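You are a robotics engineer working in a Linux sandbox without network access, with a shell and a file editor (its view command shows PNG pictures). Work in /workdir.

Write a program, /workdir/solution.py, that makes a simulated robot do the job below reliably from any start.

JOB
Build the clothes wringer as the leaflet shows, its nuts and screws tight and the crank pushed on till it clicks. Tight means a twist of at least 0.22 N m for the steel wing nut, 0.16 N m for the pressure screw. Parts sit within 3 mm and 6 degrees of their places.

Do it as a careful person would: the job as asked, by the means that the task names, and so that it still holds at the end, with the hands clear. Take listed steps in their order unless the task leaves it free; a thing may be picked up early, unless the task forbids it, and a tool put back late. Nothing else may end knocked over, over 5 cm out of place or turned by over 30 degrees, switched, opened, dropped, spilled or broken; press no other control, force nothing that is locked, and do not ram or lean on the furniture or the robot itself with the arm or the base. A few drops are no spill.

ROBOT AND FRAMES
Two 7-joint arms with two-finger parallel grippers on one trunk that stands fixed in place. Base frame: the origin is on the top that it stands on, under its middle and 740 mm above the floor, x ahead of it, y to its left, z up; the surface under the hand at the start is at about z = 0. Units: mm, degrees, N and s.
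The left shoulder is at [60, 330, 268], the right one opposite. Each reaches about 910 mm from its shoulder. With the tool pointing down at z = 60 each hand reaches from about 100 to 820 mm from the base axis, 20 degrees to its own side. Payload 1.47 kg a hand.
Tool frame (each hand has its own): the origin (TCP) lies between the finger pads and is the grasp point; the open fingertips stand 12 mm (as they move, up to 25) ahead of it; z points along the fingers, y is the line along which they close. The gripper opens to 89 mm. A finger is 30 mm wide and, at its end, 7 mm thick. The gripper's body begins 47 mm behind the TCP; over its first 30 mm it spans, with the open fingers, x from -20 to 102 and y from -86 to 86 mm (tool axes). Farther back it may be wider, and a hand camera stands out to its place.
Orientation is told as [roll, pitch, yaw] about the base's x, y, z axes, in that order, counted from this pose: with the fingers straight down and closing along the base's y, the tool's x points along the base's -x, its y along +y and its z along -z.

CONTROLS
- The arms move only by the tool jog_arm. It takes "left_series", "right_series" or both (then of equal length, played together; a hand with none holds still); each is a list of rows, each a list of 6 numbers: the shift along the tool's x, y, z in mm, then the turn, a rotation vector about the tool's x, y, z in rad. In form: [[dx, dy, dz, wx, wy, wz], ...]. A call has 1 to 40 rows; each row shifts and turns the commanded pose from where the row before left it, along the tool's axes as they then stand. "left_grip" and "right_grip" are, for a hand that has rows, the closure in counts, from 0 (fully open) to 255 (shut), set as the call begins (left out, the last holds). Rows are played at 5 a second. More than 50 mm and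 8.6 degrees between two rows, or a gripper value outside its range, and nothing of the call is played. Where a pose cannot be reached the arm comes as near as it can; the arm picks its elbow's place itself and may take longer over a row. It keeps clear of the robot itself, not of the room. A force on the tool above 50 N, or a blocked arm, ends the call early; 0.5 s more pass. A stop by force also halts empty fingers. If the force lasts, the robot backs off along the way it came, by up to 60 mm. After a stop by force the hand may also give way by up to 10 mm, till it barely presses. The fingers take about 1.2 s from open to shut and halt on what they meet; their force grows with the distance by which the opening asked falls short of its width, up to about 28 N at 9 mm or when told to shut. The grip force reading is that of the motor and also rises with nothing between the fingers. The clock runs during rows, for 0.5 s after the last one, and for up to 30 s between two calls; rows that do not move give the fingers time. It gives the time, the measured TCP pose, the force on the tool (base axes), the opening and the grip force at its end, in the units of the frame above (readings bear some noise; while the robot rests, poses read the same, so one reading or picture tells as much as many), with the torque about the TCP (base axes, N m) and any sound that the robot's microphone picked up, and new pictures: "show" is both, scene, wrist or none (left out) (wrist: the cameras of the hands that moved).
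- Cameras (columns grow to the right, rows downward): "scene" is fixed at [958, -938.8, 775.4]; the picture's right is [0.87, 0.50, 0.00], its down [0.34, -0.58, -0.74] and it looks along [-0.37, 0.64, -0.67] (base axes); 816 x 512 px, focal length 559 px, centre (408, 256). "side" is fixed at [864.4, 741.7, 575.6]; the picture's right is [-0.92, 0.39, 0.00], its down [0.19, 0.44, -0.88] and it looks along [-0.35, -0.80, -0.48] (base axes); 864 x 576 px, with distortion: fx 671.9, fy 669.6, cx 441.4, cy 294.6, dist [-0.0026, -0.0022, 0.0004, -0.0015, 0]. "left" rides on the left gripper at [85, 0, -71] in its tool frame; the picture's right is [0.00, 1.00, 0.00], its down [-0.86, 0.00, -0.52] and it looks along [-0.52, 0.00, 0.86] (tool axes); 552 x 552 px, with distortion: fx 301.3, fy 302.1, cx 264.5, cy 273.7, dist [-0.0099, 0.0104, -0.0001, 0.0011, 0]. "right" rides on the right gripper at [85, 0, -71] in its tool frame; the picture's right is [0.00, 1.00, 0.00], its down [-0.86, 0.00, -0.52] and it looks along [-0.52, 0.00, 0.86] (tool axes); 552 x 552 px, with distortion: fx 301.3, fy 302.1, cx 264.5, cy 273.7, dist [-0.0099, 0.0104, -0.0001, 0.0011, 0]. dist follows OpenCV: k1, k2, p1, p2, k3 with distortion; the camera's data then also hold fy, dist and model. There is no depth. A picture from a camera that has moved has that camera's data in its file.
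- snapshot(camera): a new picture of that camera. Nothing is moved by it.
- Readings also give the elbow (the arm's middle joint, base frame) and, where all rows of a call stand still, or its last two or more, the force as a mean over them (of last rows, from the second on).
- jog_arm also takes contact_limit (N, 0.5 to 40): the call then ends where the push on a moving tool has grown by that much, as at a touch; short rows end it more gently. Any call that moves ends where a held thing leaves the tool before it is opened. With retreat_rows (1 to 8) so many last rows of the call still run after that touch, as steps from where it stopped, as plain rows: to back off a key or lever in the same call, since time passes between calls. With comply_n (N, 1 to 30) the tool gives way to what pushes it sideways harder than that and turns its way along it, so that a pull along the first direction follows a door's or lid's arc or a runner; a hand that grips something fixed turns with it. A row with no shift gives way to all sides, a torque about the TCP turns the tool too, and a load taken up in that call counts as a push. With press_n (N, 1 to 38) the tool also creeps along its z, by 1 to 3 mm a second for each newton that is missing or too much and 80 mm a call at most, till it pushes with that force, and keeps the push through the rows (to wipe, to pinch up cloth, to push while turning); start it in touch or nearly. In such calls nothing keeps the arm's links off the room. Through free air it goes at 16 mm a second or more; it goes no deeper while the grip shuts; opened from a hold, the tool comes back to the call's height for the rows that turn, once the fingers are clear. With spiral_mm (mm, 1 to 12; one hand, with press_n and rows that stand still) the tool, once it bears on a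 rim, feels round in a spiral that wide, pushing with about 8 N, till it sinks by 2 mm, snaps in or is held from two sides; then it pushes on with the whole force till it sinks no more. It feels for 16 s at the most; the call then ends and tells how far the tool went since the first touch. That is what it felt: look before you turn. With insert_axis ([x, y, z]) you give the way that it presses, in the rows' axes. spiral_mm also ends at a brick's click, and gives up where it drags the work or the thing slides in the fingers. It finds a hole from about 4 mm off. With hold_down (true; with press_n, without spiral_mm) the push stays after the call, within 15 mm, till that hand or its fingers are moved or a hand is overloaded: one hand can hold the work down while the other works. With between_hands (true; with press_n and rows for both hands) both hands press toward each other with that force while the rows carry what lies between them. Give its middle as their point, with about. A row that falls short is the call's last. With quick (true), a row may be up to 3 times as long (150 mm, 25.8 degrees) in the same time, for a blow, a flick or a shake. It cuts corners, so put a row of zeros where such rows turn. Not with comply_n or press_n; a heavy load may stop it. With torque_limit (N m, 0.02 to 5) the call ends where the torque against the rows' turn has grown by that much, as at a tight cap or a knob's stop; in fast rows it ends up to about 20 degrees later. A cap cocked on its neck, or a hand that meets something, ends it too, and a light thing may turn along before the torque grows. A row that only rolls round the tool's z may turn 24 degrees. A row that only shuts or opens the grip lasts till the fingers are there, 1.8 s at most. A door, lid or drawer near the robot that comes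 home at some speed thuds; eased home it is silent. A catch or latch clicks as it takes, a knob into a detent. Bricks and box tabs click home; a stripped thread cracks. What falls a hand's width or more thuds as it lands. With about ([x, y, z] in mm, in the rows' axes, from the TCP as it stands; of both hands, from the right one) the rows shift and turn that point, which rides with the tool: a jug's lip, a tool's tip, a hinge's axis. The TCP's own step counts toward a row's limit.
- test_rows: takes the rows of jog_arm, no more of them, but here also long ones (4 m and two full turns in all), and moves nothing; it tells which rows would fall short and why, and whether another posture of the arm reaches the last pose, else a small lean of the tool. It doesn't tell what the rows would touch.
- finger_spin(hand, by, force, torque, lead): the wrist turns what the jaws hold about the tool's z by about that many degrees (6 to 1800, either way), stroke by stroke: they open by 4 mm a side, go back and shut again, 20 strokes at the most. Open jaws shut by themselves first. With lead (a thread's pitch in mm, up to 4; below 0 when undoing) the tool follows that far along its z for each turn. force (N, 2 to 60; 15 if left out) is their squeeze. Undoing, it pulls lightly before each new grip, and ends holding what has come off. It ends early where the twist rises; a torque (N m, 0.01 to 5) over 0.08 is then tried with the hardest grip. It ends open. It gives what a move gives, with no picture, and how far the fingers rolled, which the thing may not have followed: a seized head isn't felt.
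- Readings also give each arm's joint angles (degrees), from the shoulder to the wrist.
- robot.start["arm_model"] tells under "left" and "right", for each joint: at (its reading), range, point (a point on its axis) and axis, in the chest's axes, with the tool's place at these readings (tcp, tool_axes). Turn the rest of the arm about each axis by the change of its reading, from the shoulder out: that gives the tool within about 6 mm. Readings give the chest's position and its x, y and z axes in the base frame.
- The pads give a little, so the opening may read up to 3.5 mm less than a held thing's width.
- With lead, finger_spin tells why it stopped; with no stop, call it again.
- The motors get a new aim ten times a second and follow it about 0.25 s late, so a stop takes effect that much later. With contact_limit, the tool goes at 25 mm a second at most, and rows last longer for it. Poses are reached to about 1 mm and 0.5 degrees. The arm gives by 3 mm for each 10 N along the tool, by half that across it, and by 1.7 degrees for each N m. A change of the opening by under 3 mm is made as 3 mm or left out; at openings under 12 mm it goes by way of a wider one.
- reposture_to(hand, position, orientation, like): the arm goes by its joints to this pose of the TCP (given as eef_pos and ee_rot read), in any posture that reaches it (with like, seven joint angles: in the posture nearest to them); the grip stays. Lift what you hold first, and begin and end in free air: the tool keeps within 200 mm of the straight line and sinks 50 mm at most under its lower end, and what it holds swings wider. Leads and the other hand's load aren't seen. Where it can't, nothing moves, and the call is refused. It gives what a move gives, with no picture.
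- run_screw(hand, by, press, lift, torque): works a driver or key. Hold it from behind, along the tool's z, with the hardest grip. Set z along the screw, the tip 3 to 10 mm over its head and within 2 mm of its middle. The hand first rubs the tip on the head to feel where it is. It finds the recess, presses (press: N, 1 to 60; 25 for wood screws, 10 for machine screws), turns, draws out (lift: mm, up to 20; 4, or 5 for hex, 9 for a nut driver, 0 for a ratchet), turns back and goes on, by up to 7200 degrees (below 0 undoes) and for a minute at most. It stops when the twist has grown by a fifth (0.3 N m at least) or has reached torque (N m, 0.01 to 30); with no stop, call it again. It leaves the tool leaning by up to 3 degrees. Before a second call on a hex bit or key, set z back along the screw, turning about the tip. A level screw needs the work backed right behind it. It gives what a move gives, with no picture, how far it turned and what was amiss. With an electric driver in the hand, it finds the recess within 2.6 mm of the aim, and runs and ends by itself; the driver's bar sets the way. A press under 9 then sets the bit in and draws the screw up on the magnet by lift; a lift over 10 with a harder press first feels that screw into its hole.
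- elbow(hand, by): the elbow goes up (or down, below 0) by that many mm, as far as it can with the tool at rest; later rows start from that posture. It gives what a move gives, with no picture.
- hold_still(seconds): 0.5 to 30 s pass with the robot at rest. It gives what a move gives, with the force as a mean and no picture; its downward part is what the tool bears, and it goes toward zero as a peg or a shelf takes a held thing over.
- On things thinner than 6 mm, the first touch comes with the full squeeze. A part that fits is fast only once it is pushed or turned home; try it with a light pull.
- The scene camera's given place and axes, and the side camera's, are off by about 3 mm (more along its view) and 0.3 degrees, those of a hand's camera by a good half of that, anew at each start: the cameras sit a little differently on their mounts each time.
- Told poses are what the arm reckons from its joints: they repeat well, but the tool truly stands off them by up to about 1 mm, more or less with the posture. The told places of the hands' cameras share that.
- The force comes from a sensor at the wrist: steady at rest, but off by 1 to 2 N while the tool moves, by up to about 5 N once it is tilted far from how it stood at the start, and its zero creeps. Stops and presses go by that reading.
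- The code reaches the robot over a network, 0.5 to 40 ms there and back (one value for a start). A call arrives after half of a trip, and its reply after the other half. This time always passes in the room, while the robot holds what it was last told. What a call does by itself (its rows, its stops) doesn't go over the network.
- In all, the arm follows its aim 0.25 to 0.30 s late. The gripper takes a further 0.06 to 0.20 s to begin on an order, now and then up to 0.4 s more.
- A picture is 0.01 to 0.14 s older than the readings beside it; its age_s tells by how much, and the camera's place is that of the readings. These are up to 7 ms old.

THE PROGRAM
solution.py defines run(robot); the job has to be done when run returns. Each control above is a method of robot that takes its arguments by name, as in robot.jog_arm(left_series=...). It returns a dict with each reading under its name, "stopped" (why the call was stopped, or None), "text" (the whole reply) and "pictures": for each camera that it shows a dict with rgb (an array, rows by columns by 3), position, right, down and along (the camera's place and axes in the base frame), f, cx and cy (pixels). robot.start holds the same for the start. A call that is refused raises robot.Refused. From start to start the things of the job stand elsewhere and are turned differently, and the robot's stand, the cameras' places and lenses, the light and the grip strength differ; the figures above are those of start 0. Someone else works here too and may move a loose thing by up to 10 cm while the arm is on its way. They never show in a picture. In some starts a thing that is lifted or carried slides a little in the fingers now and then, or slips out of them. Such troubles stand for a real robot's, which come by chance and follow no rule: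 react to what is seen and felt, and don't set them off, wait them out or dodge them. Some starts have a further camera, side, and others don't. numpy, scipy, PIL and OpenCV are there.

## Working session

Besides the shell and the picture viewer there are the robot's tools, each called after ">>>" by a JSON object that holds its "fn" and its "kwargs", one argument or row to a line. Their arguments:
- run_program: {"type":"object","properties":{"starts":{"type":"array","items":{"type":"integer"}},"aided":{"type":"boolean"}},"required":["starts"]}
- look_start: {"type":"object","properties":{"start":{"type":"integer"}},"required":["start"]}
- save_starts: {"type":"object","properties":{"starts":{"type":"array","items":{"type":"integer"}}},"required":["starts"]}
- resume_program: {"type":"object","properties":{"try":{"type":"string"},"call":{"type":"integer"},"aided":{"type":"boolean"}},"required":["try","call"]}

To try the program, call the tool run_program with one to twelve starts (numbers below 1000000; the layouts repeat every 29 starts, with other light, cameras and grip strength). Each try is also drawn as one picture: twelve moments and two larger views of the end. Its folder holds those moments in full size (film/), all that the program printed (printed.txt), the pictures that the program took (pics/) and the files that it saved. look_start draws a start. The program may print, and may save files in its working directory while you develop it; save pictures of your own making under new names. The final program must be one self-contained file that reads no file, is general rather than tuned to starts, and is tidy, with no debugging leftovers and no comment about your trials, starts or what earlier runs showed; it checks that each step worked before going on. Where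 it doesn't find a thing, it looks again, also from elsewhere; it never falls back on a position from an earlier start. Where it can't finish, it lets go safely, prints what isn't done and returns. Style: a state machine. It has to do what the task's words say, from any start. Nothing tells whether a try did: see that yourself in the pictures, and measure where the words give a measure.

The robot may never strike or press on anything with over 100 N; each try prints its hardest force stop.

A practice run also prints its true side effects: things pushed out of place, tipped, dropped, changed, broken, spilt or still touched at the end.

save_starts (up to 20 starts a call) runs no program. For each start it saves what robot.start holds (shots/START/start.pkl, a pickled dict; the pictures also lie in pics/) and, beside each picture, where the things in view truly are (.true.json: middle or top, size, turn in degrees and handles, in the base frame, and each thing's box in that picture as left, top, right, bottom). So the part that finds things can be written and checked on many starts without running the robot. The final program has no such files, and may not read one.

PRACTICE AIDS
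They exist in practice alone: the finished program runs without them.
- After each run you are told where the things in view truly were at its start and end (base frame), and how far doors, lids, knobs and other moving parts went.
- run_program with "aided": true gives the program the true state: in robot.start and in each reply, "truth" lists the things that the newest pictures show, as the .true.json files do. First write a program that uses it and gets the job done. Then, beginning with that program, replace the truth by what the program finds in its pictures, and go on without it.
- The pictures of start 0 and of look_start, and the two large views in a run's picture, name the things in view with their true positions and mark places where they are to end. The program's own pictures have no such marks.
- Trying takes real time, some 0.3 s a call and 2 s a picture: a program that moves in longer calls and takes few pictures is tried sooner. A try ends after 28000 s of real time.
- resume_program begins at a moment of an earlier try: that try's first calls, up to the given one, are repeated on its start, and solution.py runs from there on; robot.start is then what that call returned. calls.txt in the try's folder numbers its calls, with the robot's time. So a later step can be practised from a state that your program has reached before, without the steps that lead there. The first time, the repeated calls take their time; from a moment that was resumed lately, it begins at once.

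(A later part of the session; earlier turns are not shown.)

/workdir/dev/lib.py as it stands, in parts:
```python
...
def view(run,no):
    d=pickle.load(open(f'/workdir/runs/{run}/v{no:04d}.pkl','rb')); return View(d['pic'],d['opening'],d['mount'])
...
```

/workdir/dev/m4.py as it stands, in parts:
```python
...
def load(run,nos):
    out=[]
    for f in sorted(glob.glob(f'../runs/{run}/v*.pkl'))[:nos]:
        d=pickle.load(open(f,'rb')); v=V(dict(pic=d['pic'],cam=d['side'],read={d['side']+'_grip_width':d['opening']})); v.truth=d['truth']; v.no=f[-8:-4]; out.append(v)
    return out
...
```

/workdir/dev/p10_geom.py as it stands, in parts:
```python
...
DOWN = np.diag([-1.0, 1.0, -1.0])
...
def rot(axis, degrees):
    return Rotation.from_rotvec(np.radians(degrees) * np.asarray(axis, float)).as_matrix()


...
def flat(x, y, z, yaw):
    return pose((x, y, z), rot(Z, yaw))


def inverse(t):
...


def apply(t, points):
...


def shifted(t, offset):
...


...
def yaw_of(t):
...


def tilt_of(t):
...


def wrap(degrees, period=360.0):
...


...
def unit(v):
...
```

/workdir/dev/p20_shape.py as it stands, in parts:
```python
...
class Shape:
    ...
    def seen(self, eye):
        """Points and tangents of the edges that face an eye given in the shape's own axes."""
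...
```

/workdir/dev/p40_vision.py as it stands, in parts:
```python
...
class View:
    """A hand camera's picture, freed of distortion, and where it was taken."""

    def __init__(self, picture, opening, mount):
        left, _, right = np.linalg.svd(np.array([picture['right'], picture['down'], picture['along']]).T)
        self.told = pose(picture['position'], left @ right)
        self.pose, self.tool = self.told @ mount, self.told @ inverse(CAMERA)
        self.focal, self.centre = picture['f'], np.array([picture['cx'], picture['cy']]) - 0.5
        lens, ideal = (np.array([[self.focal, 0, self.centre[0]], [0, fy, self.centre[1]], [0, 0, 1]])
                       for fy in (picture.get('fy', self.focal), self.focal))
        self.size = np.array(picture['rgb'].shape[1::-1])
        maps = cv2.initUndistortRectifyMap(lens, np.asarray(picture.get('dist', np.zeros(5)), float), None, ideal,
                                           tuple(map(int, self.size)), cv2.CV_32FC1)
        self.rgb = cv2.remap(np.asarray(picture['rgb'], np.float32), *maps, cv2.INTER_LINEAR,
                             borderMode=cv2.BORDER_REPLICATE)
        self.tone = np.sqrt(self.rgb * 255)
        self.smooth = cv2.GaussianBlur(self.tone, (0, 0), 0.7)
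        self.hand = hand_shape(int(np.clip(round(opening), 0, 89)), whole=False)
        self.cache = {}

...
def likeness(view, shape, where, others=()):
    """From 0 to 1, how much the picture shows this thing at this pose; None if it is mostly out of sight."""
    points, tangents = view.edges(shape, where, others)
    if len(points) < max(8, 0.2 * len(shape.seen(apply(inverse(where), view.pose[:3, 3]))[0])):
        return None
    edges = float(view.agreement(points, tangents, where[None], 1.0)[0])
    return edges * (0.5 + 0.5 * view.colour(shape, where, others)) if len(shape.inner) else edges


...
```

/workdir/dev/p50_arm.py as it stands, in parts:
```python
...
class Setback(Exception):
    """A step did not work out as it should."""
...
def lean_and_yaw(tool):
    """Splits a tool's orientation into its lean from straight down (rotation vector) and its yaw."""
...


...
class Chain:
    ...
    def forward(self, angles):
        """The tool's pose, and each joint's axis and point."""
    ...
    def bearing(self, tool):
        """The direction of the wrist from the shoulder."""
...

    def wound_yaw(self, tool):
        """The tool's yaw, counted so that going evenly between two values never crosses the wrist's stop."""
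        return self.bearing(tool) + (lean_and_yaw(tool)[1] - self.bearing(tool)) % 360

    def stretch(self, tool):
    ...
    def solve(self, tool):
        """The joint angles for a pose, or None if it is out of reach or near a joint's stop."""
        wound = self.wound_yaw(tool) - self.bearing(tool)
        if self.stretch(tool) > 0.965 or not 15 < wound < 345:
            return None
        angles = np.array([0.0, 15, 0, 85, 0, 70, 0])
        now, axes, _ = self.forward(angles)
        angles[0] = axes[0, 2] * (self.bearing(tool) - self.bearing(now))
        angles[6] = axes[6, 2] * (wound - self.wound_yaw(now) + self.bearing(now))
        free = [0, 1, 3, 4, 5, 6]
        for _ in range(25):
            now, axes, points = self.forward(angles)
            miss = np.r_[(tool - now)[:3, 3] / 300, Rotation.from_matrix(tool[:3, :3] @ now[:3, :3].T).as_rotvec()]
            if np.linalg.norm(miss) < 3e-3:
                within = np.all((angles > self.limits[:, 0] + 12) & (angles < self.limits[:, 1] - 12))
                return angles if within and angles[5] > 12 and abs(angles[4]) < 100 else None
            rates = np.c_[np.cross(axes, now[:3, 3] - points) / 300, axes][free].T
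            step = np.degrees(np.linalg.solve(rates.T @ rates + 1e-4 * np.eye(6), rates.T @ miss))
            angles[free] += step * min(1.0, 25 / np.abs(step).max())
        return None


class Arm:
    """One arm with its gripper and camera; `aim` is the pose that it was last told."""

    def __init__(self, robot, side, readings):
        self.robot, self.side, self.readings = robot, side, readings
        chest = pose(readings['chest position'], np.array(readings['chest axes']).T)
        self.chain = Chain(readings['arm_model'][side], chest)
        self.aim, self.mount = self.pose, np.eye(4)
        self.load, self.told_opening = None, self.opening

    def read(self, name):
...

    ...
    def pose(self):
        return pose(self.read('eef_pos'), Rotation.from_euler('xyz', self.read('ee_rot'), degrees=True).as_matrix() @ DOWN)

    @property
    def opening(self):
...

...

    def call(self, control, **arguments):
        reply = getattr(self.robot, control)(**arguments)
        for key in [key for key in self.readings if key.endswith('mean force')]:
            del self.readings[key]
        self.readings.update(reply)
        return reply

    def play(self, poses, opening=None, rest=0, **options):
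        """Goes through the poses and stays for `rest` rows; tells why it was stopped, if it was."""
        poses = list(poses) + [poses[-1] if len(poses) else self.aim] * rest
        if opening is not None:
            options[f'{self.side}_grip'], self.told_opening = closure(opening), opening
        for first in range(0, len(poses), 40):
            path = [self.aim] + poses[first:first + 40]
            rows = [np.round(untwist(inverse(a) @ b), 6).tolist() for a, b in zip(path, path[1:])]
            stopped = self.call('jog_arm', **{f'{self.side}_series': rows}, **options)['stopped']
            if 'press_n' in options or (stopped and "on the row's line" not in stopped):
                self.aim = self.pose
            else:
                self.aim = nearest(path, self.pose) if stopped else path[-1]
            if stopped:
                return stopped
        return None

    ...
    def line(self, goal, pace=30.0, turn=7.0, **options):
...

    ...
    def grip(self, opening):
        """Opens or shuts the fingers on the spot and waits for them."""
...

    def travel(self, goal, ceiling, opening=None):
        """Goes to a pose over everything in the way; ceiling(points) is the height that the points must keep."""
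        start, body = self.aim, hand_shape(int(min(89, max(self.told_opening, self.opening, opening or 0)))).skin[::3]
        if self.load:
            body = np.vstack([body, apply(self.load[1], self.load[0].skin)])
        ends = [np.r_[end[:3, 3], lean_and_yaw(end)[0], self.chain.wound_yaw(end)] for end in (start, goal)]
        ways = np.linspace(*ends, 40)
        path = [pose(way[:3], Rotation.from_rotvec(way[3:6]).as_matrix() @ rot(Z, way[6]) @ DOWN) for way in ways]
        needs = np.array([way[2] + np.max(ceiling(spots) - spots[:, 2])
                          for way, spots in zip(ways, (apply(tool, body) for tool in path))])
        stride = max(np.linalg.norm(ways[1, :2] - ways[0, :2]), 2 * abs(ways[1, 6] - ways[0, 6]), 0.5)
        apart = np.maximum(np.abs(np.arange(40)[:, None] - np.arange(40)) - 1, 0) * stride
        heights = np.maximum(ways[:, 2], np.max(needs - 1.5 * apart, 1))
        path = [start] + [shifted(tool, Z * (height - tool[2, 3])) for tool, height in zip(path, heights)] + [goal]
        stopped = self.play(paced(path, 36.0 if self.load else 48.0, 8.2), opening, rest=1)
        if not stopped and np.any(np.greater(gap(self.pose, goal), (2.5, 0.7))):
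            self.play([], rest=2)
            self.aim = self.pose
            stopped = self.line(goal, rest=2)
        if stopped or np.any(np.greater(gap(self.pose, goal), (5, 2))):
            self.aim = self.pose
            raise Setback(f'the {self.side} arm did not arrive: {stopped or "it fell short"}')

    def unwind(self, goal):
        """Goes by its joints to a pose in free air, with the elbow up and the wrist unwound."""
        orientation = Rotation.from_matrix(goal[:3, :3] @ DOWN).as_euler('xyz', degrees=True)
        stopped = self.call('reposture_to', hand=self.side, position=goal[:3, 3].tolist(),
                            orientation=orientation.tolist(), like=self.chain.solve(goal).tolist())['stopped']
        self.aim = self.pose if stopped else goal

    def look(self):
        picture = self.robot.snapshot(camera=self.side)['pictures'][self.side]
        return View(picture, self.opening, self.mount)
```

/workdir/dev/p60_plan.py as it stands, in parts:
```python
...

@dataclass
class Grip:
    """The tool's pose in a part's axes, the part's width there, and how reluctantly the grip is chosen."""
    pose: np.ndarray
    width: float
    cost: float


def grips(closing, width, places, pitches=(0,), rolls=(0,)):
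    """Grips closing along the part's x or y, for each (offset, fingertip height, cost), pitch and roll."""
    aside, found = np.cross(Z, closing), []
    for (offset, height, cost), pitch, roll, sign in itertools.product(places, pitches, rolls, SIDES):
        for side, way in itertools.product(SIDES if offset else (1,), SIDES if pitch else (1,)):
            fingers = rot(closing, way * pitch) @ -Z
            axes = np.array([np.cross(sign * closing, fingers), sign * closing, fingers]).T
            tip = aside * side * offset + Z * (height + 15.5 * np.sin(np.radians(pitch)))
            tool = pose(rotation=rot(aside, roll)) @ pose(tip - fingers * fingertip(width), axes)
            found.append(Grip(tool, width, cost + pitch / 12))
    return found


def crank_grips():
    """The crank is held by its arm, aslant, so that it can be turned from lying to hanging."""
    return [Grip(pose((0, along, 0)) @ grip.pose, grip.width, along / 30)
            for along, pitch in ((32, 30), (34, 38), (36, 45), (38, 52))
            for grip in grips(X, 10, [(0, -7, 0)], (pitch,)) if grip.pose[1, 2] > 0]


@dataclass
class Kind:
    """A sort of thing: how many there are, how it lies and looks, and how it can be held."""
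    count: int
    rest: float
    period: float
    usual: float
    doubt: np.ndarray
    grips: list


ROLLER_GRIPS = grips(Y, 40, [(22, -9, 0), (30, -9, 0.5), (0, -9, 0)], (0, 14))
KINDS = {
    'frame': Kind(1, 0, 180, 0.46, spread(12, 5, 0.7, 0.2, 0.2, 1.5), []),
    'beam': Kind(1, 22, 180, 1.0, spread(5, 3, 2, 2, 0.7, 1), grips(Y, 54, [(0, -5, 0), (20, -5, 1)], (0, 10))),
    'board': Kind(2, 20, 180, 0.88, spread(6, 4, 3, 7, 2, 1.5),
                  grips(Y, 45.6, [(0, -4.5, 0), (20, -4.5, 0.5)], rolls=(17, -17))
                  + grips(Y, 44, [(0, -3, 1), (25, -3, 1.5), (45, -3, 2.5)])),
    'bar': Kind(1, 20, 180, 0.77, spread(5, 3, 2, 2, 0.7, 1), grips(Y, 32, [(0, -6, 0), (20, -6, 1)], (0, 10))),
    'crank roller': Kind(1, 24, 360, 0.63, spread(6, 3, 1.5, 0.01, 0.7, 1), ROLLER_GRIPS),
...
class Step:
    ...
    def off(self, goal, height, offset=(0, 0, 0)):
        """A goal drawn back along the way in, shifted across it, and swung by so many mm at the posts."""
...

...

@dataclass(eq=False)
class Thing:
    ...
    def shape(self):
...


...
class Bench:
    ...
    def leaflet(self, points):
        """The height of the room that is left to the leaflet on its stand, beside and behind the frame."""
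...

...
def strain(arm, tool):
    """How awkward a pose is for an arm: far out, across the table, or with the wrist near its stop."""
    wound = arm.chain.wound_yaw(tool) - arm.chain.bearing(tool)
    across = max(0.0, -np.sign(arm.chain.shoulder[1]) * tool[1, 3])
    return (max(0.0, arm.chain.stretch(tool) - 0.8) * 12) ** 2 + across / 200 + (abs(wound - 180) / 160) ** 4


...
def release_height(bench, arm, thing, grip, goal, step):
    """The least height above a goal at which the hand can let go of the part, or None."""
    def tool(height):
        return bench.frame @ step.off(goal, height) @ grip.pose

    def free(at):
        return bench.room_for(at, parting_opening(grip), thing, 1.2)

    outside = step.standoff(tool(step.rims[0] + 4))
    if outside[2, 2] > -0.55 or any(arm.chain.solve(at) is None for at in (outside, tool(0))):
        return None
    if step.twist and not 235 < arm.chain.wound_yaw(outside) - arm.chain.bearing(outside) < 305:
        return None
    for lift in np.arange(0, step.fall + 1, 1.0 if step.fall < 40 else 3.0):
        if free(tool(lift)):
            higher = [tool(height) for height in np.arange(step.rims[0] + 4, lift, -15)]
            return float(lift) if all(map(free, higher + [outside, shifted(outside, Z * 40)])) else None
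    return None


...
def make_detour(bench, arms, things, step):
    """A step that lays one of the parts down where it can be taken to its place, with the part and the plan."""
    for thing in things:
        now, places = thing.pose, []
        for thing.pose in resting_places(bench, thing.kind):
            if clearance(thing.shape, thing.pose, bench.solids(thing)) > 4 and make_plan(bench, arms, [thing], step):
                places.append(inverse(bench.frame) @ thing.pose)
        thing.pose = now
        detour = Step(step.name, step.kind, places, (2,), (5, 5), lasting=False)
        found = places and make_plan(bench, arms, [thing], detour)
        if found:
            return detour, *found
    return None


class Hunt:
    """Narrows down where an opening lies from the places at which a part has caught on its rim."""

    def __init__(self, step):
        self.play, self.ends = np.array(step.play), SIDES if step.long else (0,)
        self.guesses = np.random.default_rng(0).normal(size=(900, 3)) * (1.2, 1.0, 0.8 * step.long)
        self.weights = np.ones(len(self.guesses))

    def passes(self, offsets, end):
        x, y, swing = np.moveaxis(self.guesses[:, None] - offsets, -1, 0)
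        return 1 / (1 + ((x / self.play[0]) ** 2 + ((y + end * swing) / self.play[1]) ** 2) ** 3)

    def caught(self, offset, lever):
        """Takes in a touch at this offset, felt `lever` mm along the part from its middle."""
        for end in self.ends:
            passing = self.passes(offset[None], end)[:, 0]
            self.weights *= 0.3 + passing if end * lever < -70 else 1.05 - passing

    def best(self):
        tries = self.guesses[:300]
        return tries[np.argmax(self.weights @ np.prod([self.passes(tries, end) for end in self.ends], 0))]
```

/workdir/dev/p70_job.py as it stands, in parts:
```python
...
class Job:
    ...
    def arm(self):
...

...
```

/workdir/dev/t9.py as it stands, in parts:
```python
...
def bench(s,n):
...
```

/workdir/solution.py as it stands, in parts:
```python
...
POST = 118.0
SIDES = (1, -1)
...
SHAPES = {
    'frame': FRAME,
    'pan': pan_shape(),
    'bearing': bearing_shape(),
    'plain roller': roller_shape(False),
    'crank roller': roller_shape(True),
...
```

```bash
cd /workdir/dev; mkdir -p old1; cp p*.py tail.py old1/
python - <<'EOF'
import re
def sub(f, a, b, n=1):
    s = open(f).read(); assert s.count(a) >= 1, (f, a); open(f, 'w').write(s.replace(a, b) if n == 0 else s.replace(a, b, n))
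# ---- vision
sub('p40_vision.py', "def __init__(self, picture, opening, mount):", "def __init__(self, picture, opening, mount, shift):")
sub('p40_vision.py', "self.told = pose(picture['position'], left @ right)", "self.told = shift @ pose(picture['position'], left @ right)")
sub('p40_vision.py', "if len(points) < max(8, 0.2 * len(shape.seen(apply(inverse(where), view.pose[:3, 3]))[0])):",
    "if len(points) < np.clip(0.2 * len(shape.seen(apply(inverse(where), view.pose[:3, 3]))[0]), 8, 40):")
# ---- arm
sub('p50_arm.py', '''    def wound_yaw(self, tool):
        """The tool's yaw, counted so that going evenly between two values never crosses the wrist's stop."""
        return self.bearing(tool) + (lean_and_yaw(tool)[1] - self.bearing(tool)) % 360
''', '''    def winding(self, tool):
        """How far the wrist is turned from its stop, from 0 to 360."""
        return (lean_and_yaw(tool)[1] - self.bearing(tool)) % 360

    def wound_yaw(self, tool):
        """The tool's yaw, counted so that going evenly between two values never crosses the wrist's stop."""
        return self.bearing(tool) + self.winding(tool)
''')
sub('p50_arm.py', '''        wound = self.wound_yaw(tool) - self.bearing(tool)
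        if self.stretch(tool) > 0.965 or not 15 < wound < 345:''', '''        if self.stretch(tool) > 0.965 or not 15 < self.winding(tool) < 345:''')
sub('p50_arm.py', "angles[6] = axes[6, 2] * (wound - self.wound_yaw(now) + self.bearing(now))", "angles[6] = axes[6, 2] * (self.winding(tool) - self.winding(now))")
sub('p50_arm.py', '''    """One arm with its gripper and camera; `aim` is the pose that it was last told."""
''', '''    """One arm with its gripper and camera.

    aim: the pose that it was last told.
    mount: how its camera is off from its given place.
    shift: what makes its readings agree with those of the other arm.
    load: the shape that it holds, and that shape's pose in the tool's axes.
    """
''')
sub('p50_arm.py', '''        self.aim, self.mount = self.pose, np.eye(4)
        self.load, self.told_opening = None, self.opening
''', '''        self.mount, self.shift, self.load = np.eye(4), np.eye(4), None
        self.aim, self.told_opening = self.pose, self.opening
''')
sub('p50_arm.py', '''        return pose(self.read('eef_pos'), Rotation.from_euler('xyz', self.read('ee_rot'), degrees=True).as_matrix() @ DOWN)
''', '''        turn = Rotation.from_euler('xyz', self.read('ee_rot'), degrees=True).as_matrix()
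        return self.shift @ pose(self.read('eef_pos'), turn @ DOWN)
''')
sub('p50_arm.py', '''    def call(self, control, **arguments):''', '''    def holds(self, width):
        return max(width - 4, width / 2) < self.opening < width + 2.5

    def rebase(self, shift):
        self.shift, self.aim = shift @ self.shift, shift @ self.aim

    def call(self, control, **arguments):''')
sub('p50_arm.py', '''            if 'press_n' in options or (stopped and "on the row's line" not in stopped):''', '''            if stopped and "on the row's line" not in stopped:''')
sub('p50_arm.py', '''            raise Setback(f'the {self.side} arm did not arrive: {stopped or "it fell short"}')
''', '''            raise Setback(f'the {self.side} arm did not arrive: {stopped or "it fell short"}')
        self.raise_elbow()

    def raise_elbow(self):
        """Keeps the elbow from drifting aside, where it would meet the wall or the leaflet."""
        angles = self.chain.solve(self.aim)
        sag = 0 if angles is None else self.chain.forward(angles)[2][3, 2] - self.read('elbow')[2]
        if sag > 15:
            self.call('elbow', hand=self.side, by=float(sag))
''')
sub('p50_arm.py', '''        orientation = Rotation.from_matrix(goal[:3, :3] @ DOWN).as_euler('xyz', degrees=True)
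        stopped = self.call('reposture_to', hand=self.side, position=goal[:3, 3].tolist(),''', '''        told = inverse(self.shift) @ goal
        orientation = Rotation.from_matrix(told[:3, :3] @ DOWN).as_euler('xyz', degrees=True)
        stopped = self.call('reposture_to', hand=self.side, position=told[:3, 3].tolist(),''')
sub('p50_arm.py', "return View(picture, self.opening, self.mount)", "return View(picture, self.opening, self.mount, self.shift)")
# ---- plan
f = 'p60_plan.py'
sub(f, '''            found.append(Grip(tool, width, cost + pitch / 12))''', '''            hidden = offset and inverse(tool)[0, 3] < 0
            found.append(Grip(tool, width, cost + pitch / 12 + 0.6 * hidden))''')
sub(f, "grips(Y, 54, [(0, -5, 0), (20, -5, 1)], (0, 10))", "grips(Y, 54, [(20, -5, 0), (0, -5, 0.3)], (0, 10))")
sub(f, "grips(Y, 32, [(0, -6, 0), (20, -6, 1)], (0, 10))", "grips(Y, 32, [(20, -6, 0), (0, -6, 0.3)], (0, 10))")
sub(f, "grips(Y, 45.6, [(0, -4.5, 0), (20, -4.5, 0.5)], rolls=(17, -17))", "grips(Y, 45.6, [(20, -4.5, 0), (0, -4.5, 0.3)], rolls=(17, -17))")
s = open(f).read()
a, b = s.index('@dataclass\nclass Step:'), s.index('@dataclass(eq=False)')
s = s[:a] + '''@dataclass
class Step:
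    """A leaflet step for one part or, if it is not lasting, a step that only lays the part down.

    goals: the poses, in the frame's axes, at which the hand may leave the part.
    rims: how far out from there, along the way in, the part passes edges on which it can catch.
    play: by how much it may be off along x and y and still pass them.
    lands: how near to its goal it has to come before it bears on something.
    fall: from how high it may be let slide home where the hand can't follow it.
    twist, pitch: the torque that makes it tight, and how far it sinks with a turn.
    """
    name: str
    kind: str
    goals: list
    rims: tuple
    play: tuple
    lands: float = 2.5
    fall: float = 0.0
    twist: float = 0.0
    pitch: float = 0.0
    lasting: bool = True

    @property
    def long(self):
        return bool(np.ptp(SHAPES[self.kind].corners) > 150)

    @property
    def aslant(self):
        return self.lasting and self.kind in ('board', 'crank')

    def axes(self, goal):
        """Turns the part's axes so that z points back along the way in; a tipped board comes in half as slanted."""
        if self.aslant and self.kind == 'crank':
            return pose(rotation=rot(Y, 90))
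        return pose(rotation=rot(unit(np.cross(Z, goal[2, :3])), tilt_of(goal) / (2 if self.aslant else 1)))

    def before(self, goal, height):
        """A goal drawn back along the way in."""
        return goal @ pose(self.axes(goal)[:3, 2] * height)

    def standoff(self, tool):
        """From where the hand comes to a pose at the frame, and to where it leaves."""
        return tool @ pose((0, 0, -55)) if self.aslant else shifted(tool, Z * 25)


def turned(x, y, z, by):
    return [flat(x, y, z, yaw) for yaw in range(0, 360, by)]


def tipped_board(side):
    """A board goes onto its pins tipped outward over the brackets' ends, to make room for the hand."""
    return [pose((0, side * 52.2, 72 + 15.8 * np.tan(np.radians(tip))), rot(X, -side * tip)) @ goal
            for tip in (10, 14, 18) for goal in turned(0, 0, 6, 180)]


def laying_down(step, places):
    return Step(step.name, step.kind, places, (22,), (2, 2), lands=6, lasting=False)


ENDS = (('right', -1), ('left', 1))
STEPS = [
    Step('drip pan', 'pan', turned(0, 0, 22, 180), (172, 4), (2, 2)),
    *[Step(f'{name} bearing', 'bearing', turned(end * POST, 0, 66, 180), (128, 124.5), (0.8, 0.8), fall=80)
      for name, end in ENDS],
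    Step('plain roller', 'plain roller', turned(0, 0, 70, 180), (134, 26, 11), (1.5, 1.2)),
    Step('crank roller', 'crank roller', turned(0, 0, 110, 360), (94, 88, 80, 74), (1.5, 0.8)),
    *[Step(f'{name} saddle', 'saddle', turned(end * POST, 0, 136.3, 180), (61.7, 57.7), (0.8, 0.6), fall=25)
      for name, end in ENDS],
    *[Step(f'{name} spring', 'spring', turned(end * POST, 0, 136.3, 30), (47.7,), (3, 3), fall=36)
      for name, end in ENDS],
    Step('pressure bar', 'bar', turned(0, 0, 166.3, 180), (23.7,), (1, 0.6)),
    Step('top beam', 'beam', turned(0, 0, 192, 180), (24,), (0.7, 0.7)),
    *[Step(f'{name} wing nut', 'nut', turned(end * POST, -end * 20, 200, 30), (8,), (1, 1),
           lands=10, twist=0.22, pitch=1.0) for name, end in ENDS],
    *[Step(f'{name} pressure screw', 'screw', turned(end * 58, 0, 175, 30), (25, 8), (1, 1),
           lands=13, twist=0.16, pitch=1.25) for name, end in ENDS],
    *[Step(f'{name} feed board', 'board', tipped_board(side), (8,), (1, 1)) for name, side in (('near', 1), ('far', -1))],
    Step('crank', 'crank', [pose((171, 0, 110), rot(X, swing - 90)) for swing in (0, 8, 16, 24, 32)], (10.6,), (0.8, 0.8),
         lands=7),
]


''' + s[b:]
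s = s[:s.index('class Hunt:')].rstrip() + '\n'
open(f, 'w').write(s)
sub(f, '''    wound = arm.chain.wound_yaw(tool) - arm.chain.bearing(tool)
    across''', '''    wound = arm.chain.winding(tool)
    across''')
sub(f, "return bench.frame @ step.off(goal, height) @ grip.pose", "return bench.frame @ step.before(goal, height) @ grip.pose")
sub(f, "if step.twist and not 235 < arm.chain.wound_yaw(outside) - arm.chain.bearing(outside) < 305:", "if step.twist and not 290 < arm.chain.winding(outside) < 335:")
sub(f, "detour = Step(step.name, step.kind, places, (2,), (5, 5), lasting=False)", "detour = laying_down(step, places)")
EOF
cat > p65_way.py <<'EOF'
# ---------------------------------------------------------------- putting a part in by feel

class Hunt:
    """Narrows down where an opening lies from the places at which a part has caught on its rim."""

    def __init__(self, step):
        self.play, self.ends = np.array(step.play), SIDES if step.long else (0,)
        self.guesses = np.random.default_rng(0).normal(size=(900, 3)) * (1.2, 1.0, 0.8 * step.long)
        self.weights, self.tries = np.ones(len(self.guesses)), 0

    def passes(self, offsets, end):
        x, y, swing = np.moveaxis(self.guesses[:, None] - offsets, -1, 0)
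        return 1 / (1 + ((x / self.play[0]) ** 2 + ((y + end * swing) / self.play[1]) ** 2) ** 3)

    def caught(self, offset, lever, slope):
        """Takes in a touch at this offset, felt `lever` mm along the part; a bevel pushes toward the opening."""
        for end in self.ends:
            passing = self.passes(offset[None], end)[:, 0]
            self.weights *= 0.3 + passing if end * lever < -70 else 1.05 - passing
        x, y, swing = (self.guesses - offset).T
        self.weights *= 1 + 0.7 * np.tanh(2.5 * unit(np.c_[x, y + swing * np.clip(lever / POST, -1, 1)]) @ slope)
        self.tries += 1

    def best(self):
        tries = self.guesses[:300]
        return tries[np.argmax(self.weights @ np.prod([self.passes(tries, end) for end in self.ends], 0))]


class Way:
    """The line along which a held part goes to its goal.

    An offset from the line is two shifts and a swing, the latter in mm at the posts. The part is to keep
    to the `wanted` offset; as the joints lag a little, another one has to be `asked` for.
    """

    GIVE = np.array([0.15, 0.15, 3.5])
    NOISE = np.array([0.7, 0.7, 0.06])

    def __init__(self, arm, step, frame, goal):
        self.arm, self.step = arm, step
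        self.line, self.hold = frame @ goal @ step.axes(goal), arm.load[1] @ step.axes(goal)
        self.wanted, self.asked, self.spin = np.zeros(3), np.zeros(3), 0.0
        self.free, self.hunt = arm.wrench, Hunt(step)
        self.feel()

    def tool(self, height):
        x, y, swing = self.asked
        return self.line @ flat(x, y, height, np.degrees(swing / POST) - self.spin) @ inverse(self.hold)

    def part(self, tool):
        return inverse(self.line) @ tool @ self.hold

    @property
    def told(self):
        return self.part(self.arm.aim)[2, 3]

    def feel(self):
        """Takes the part's height and offset, and the load on it, from the latest readings."""
        where = self.part(self.arm.pose)
        self.height = where[2, 3]
        self.offset = np.r_[where[:2, 3], np.radians(yaw_of(where)) * POST * self.step.long]
        self.force, self.torque = (self.arm.wrench - self.free).reshape(2, 3) @ self.line[:3, :3]
        self.aside = np.r_[self.force[:2], self.torque[2] * self.step.long]

    def trim(self):
        """Gives way to guides that push the part aside, and makes up for the lag."""
        give = self.GIVE * np.sign(self.aside) * np.maximum(np.abs(self.aside) - self.NOISE, 0)
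        self.wanted = self.wanted + give
        self.asked = self.asked + np.clip(self.wanted - self.offset + give, -1.5, 1.5)

    def play(self, poses, opening=None, rest=2, **limit):
        """Tells whether the limit was met."""
        stopped = self.arm.play(poses, opening, rest, **limit)
        if stopped and 'asked' not in stopped:
            raise Setback(stopped)
        self.feel()
        return bool(stopped)

    def go(self, *heights, **limit):
        return self.play([self.tool(height) for height in heights], **limit)

    def line_up(self, height):
        for above in (2.4, 1.2, 0):
            self.go(height + above)
            self.trim()

    def stretch(self, floor):
        """The next heights on the way down, close together about a rim, and the force that is to stop them."""
        def slow(height):
            return any(-3.5 < height - rim < 5 for rim in (*self.step.rims, 0))

        heights = [self.told]
        while heights[-1] > floor and slow(heights[-1]) == slow(heights[0]):
            heights.append(max(floor, heights[-1] - (1.0 if slow(heights[-1] - 3.5) or slow(heights[0]) else 4.5)))
        return heights[1:], 3 if slow(heights[0]) else 6

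    def descend(self, floor):
        """Goes down till the part bears on something or has come to the floor; tells whether it bears."""
        for _ in range(40):
            if self.told < floor + 0.1:
                return False
            heights, limit = self.stretch(floor)
            if self.go(*heights, contact_limit=limit):
                self.go(self.height - 1.2)
            if self.force[2] > np.clip(0.8 * np.linalg.norm(self.aside * (1, 1, 1000 / POST)), 1.8, 6):
                return True
            self.trim()
        raise Setback('the part sticks on its way in')

    def step_aside(self):
        """Lifts the part off what it has caught on, and chooses the next place to try."""
        lever = inverse(self.hold)[0, 3] - 1000 * self.torque[1] / max(self.force[2], 1)
        self.hunt.caught(self.offset, lever, self.force[:2] / max(self.force[2], 3))
        self.go(self.height + 2, self.height + 4.5)
        best = self.hunt.best()
        self.wanted, self.asked = best, self.asked + best - self.wanted

    def turn(self, by, height, pace, opening=None, **options):
        """Goes to a height and turns the part clockwise about its axis; tells whether a limit was met."""
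        poses, count = [self.arm.aim] * (opening is not None) + [self.tool(height)], int(np.ceil(abs(by) / pace))
        for _ in range(count):
            self.spin += by / count
            poses.append(self.tool(height))
        stopped = self.play(poses, opening, **options)
        self.spin -= wrap(yaw_of(self.part(self.arm.aim)) + self.spin)
        return stopped
EOF
grep -h "fit v.* frame" /workdir/runs/011_*/log.txt | awk '{print $NF}' | sort -n | awk '{a[NR]=$1} END{print NR; for(i=0;i<=20;i++) printf "%s ", a[int(1+i*(NR-1)/20)]; print ""}'
```

```text
87
0.04 0.07 0.09 0.12 0.17 0.31 0.34 0.36 0.40 0.41 0.42 0.43 0.43 0.45 0.47 0.50 0.51 0.52 0.53 0.54 0.58 
```

```bash
cd /workdir; for d in runs/011_*; do echo $d $(grep -h "fit v.* frame" $d/log.txt | awk '{printf "%s:%s ", $2, $NF}'); done
```

```text
runs/011_start0 v5:0.35 v5:0.36 v5:0.14 v5:0.04 v52:0.58 v54:0.53 v91:0.50 v93:0.47 v145:0.56 v161:0.52 v163:0.51 v178:0.45 v180:0.42 v196:0.53 v198:0.53 v229:0.54 v231:0.53 v261:0.54 v263:0.52 v298:0.50 v300:0.52
runs/011_start1 v5:0.43 v5:0.07 v5:0.42 v5:0.15 v34:0.43 v65:0.14
runs/011_start10 v5:0.38 v5:0.09 v5:0.33 v5:0.36
runs/011_start14 v5:0.50 v5:0.06 v5:0.45 v5:0.46 v108:0.52 v110:0.55
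runs/011_start15 v5:0.41 v5:0.08 v5:0.41 v5:0.41 v270:0.40 v272:0.32
runs/011_start16 v5:0.43 v5:0.45 v5:0.09 v5:0.38 v34:0.43 v70:0.42 v101:0.42 v134:0.45 v169:0.43
runs/011_start22 v5:0.42 v5:0.42 v5:0.07 v5:0.26
runs/011_start23 v5:0.34 v5:0.34 v5:0.31 v5:0.07
runs/011_start5 v5:0.48 v5:0.52 v5:0.09 v5:0.17
runs/011_start6 v5:0.50 v5:0.50 v5:0.09 v5:0.12
runs/011_start7 v5:0.47 v5:0.22 v5:0.47 v5:0.05 v34:0.52 v36:0.49 v68:0.40 v70:0.42 v88:0.38 v127:0.55 v129:0.30 v168:0.52 v211:0.46 v242:0.34 v275:0.31
runs/011_start8 v5:0.54 v5:0.41 v5:0.16 v5:0.12
```

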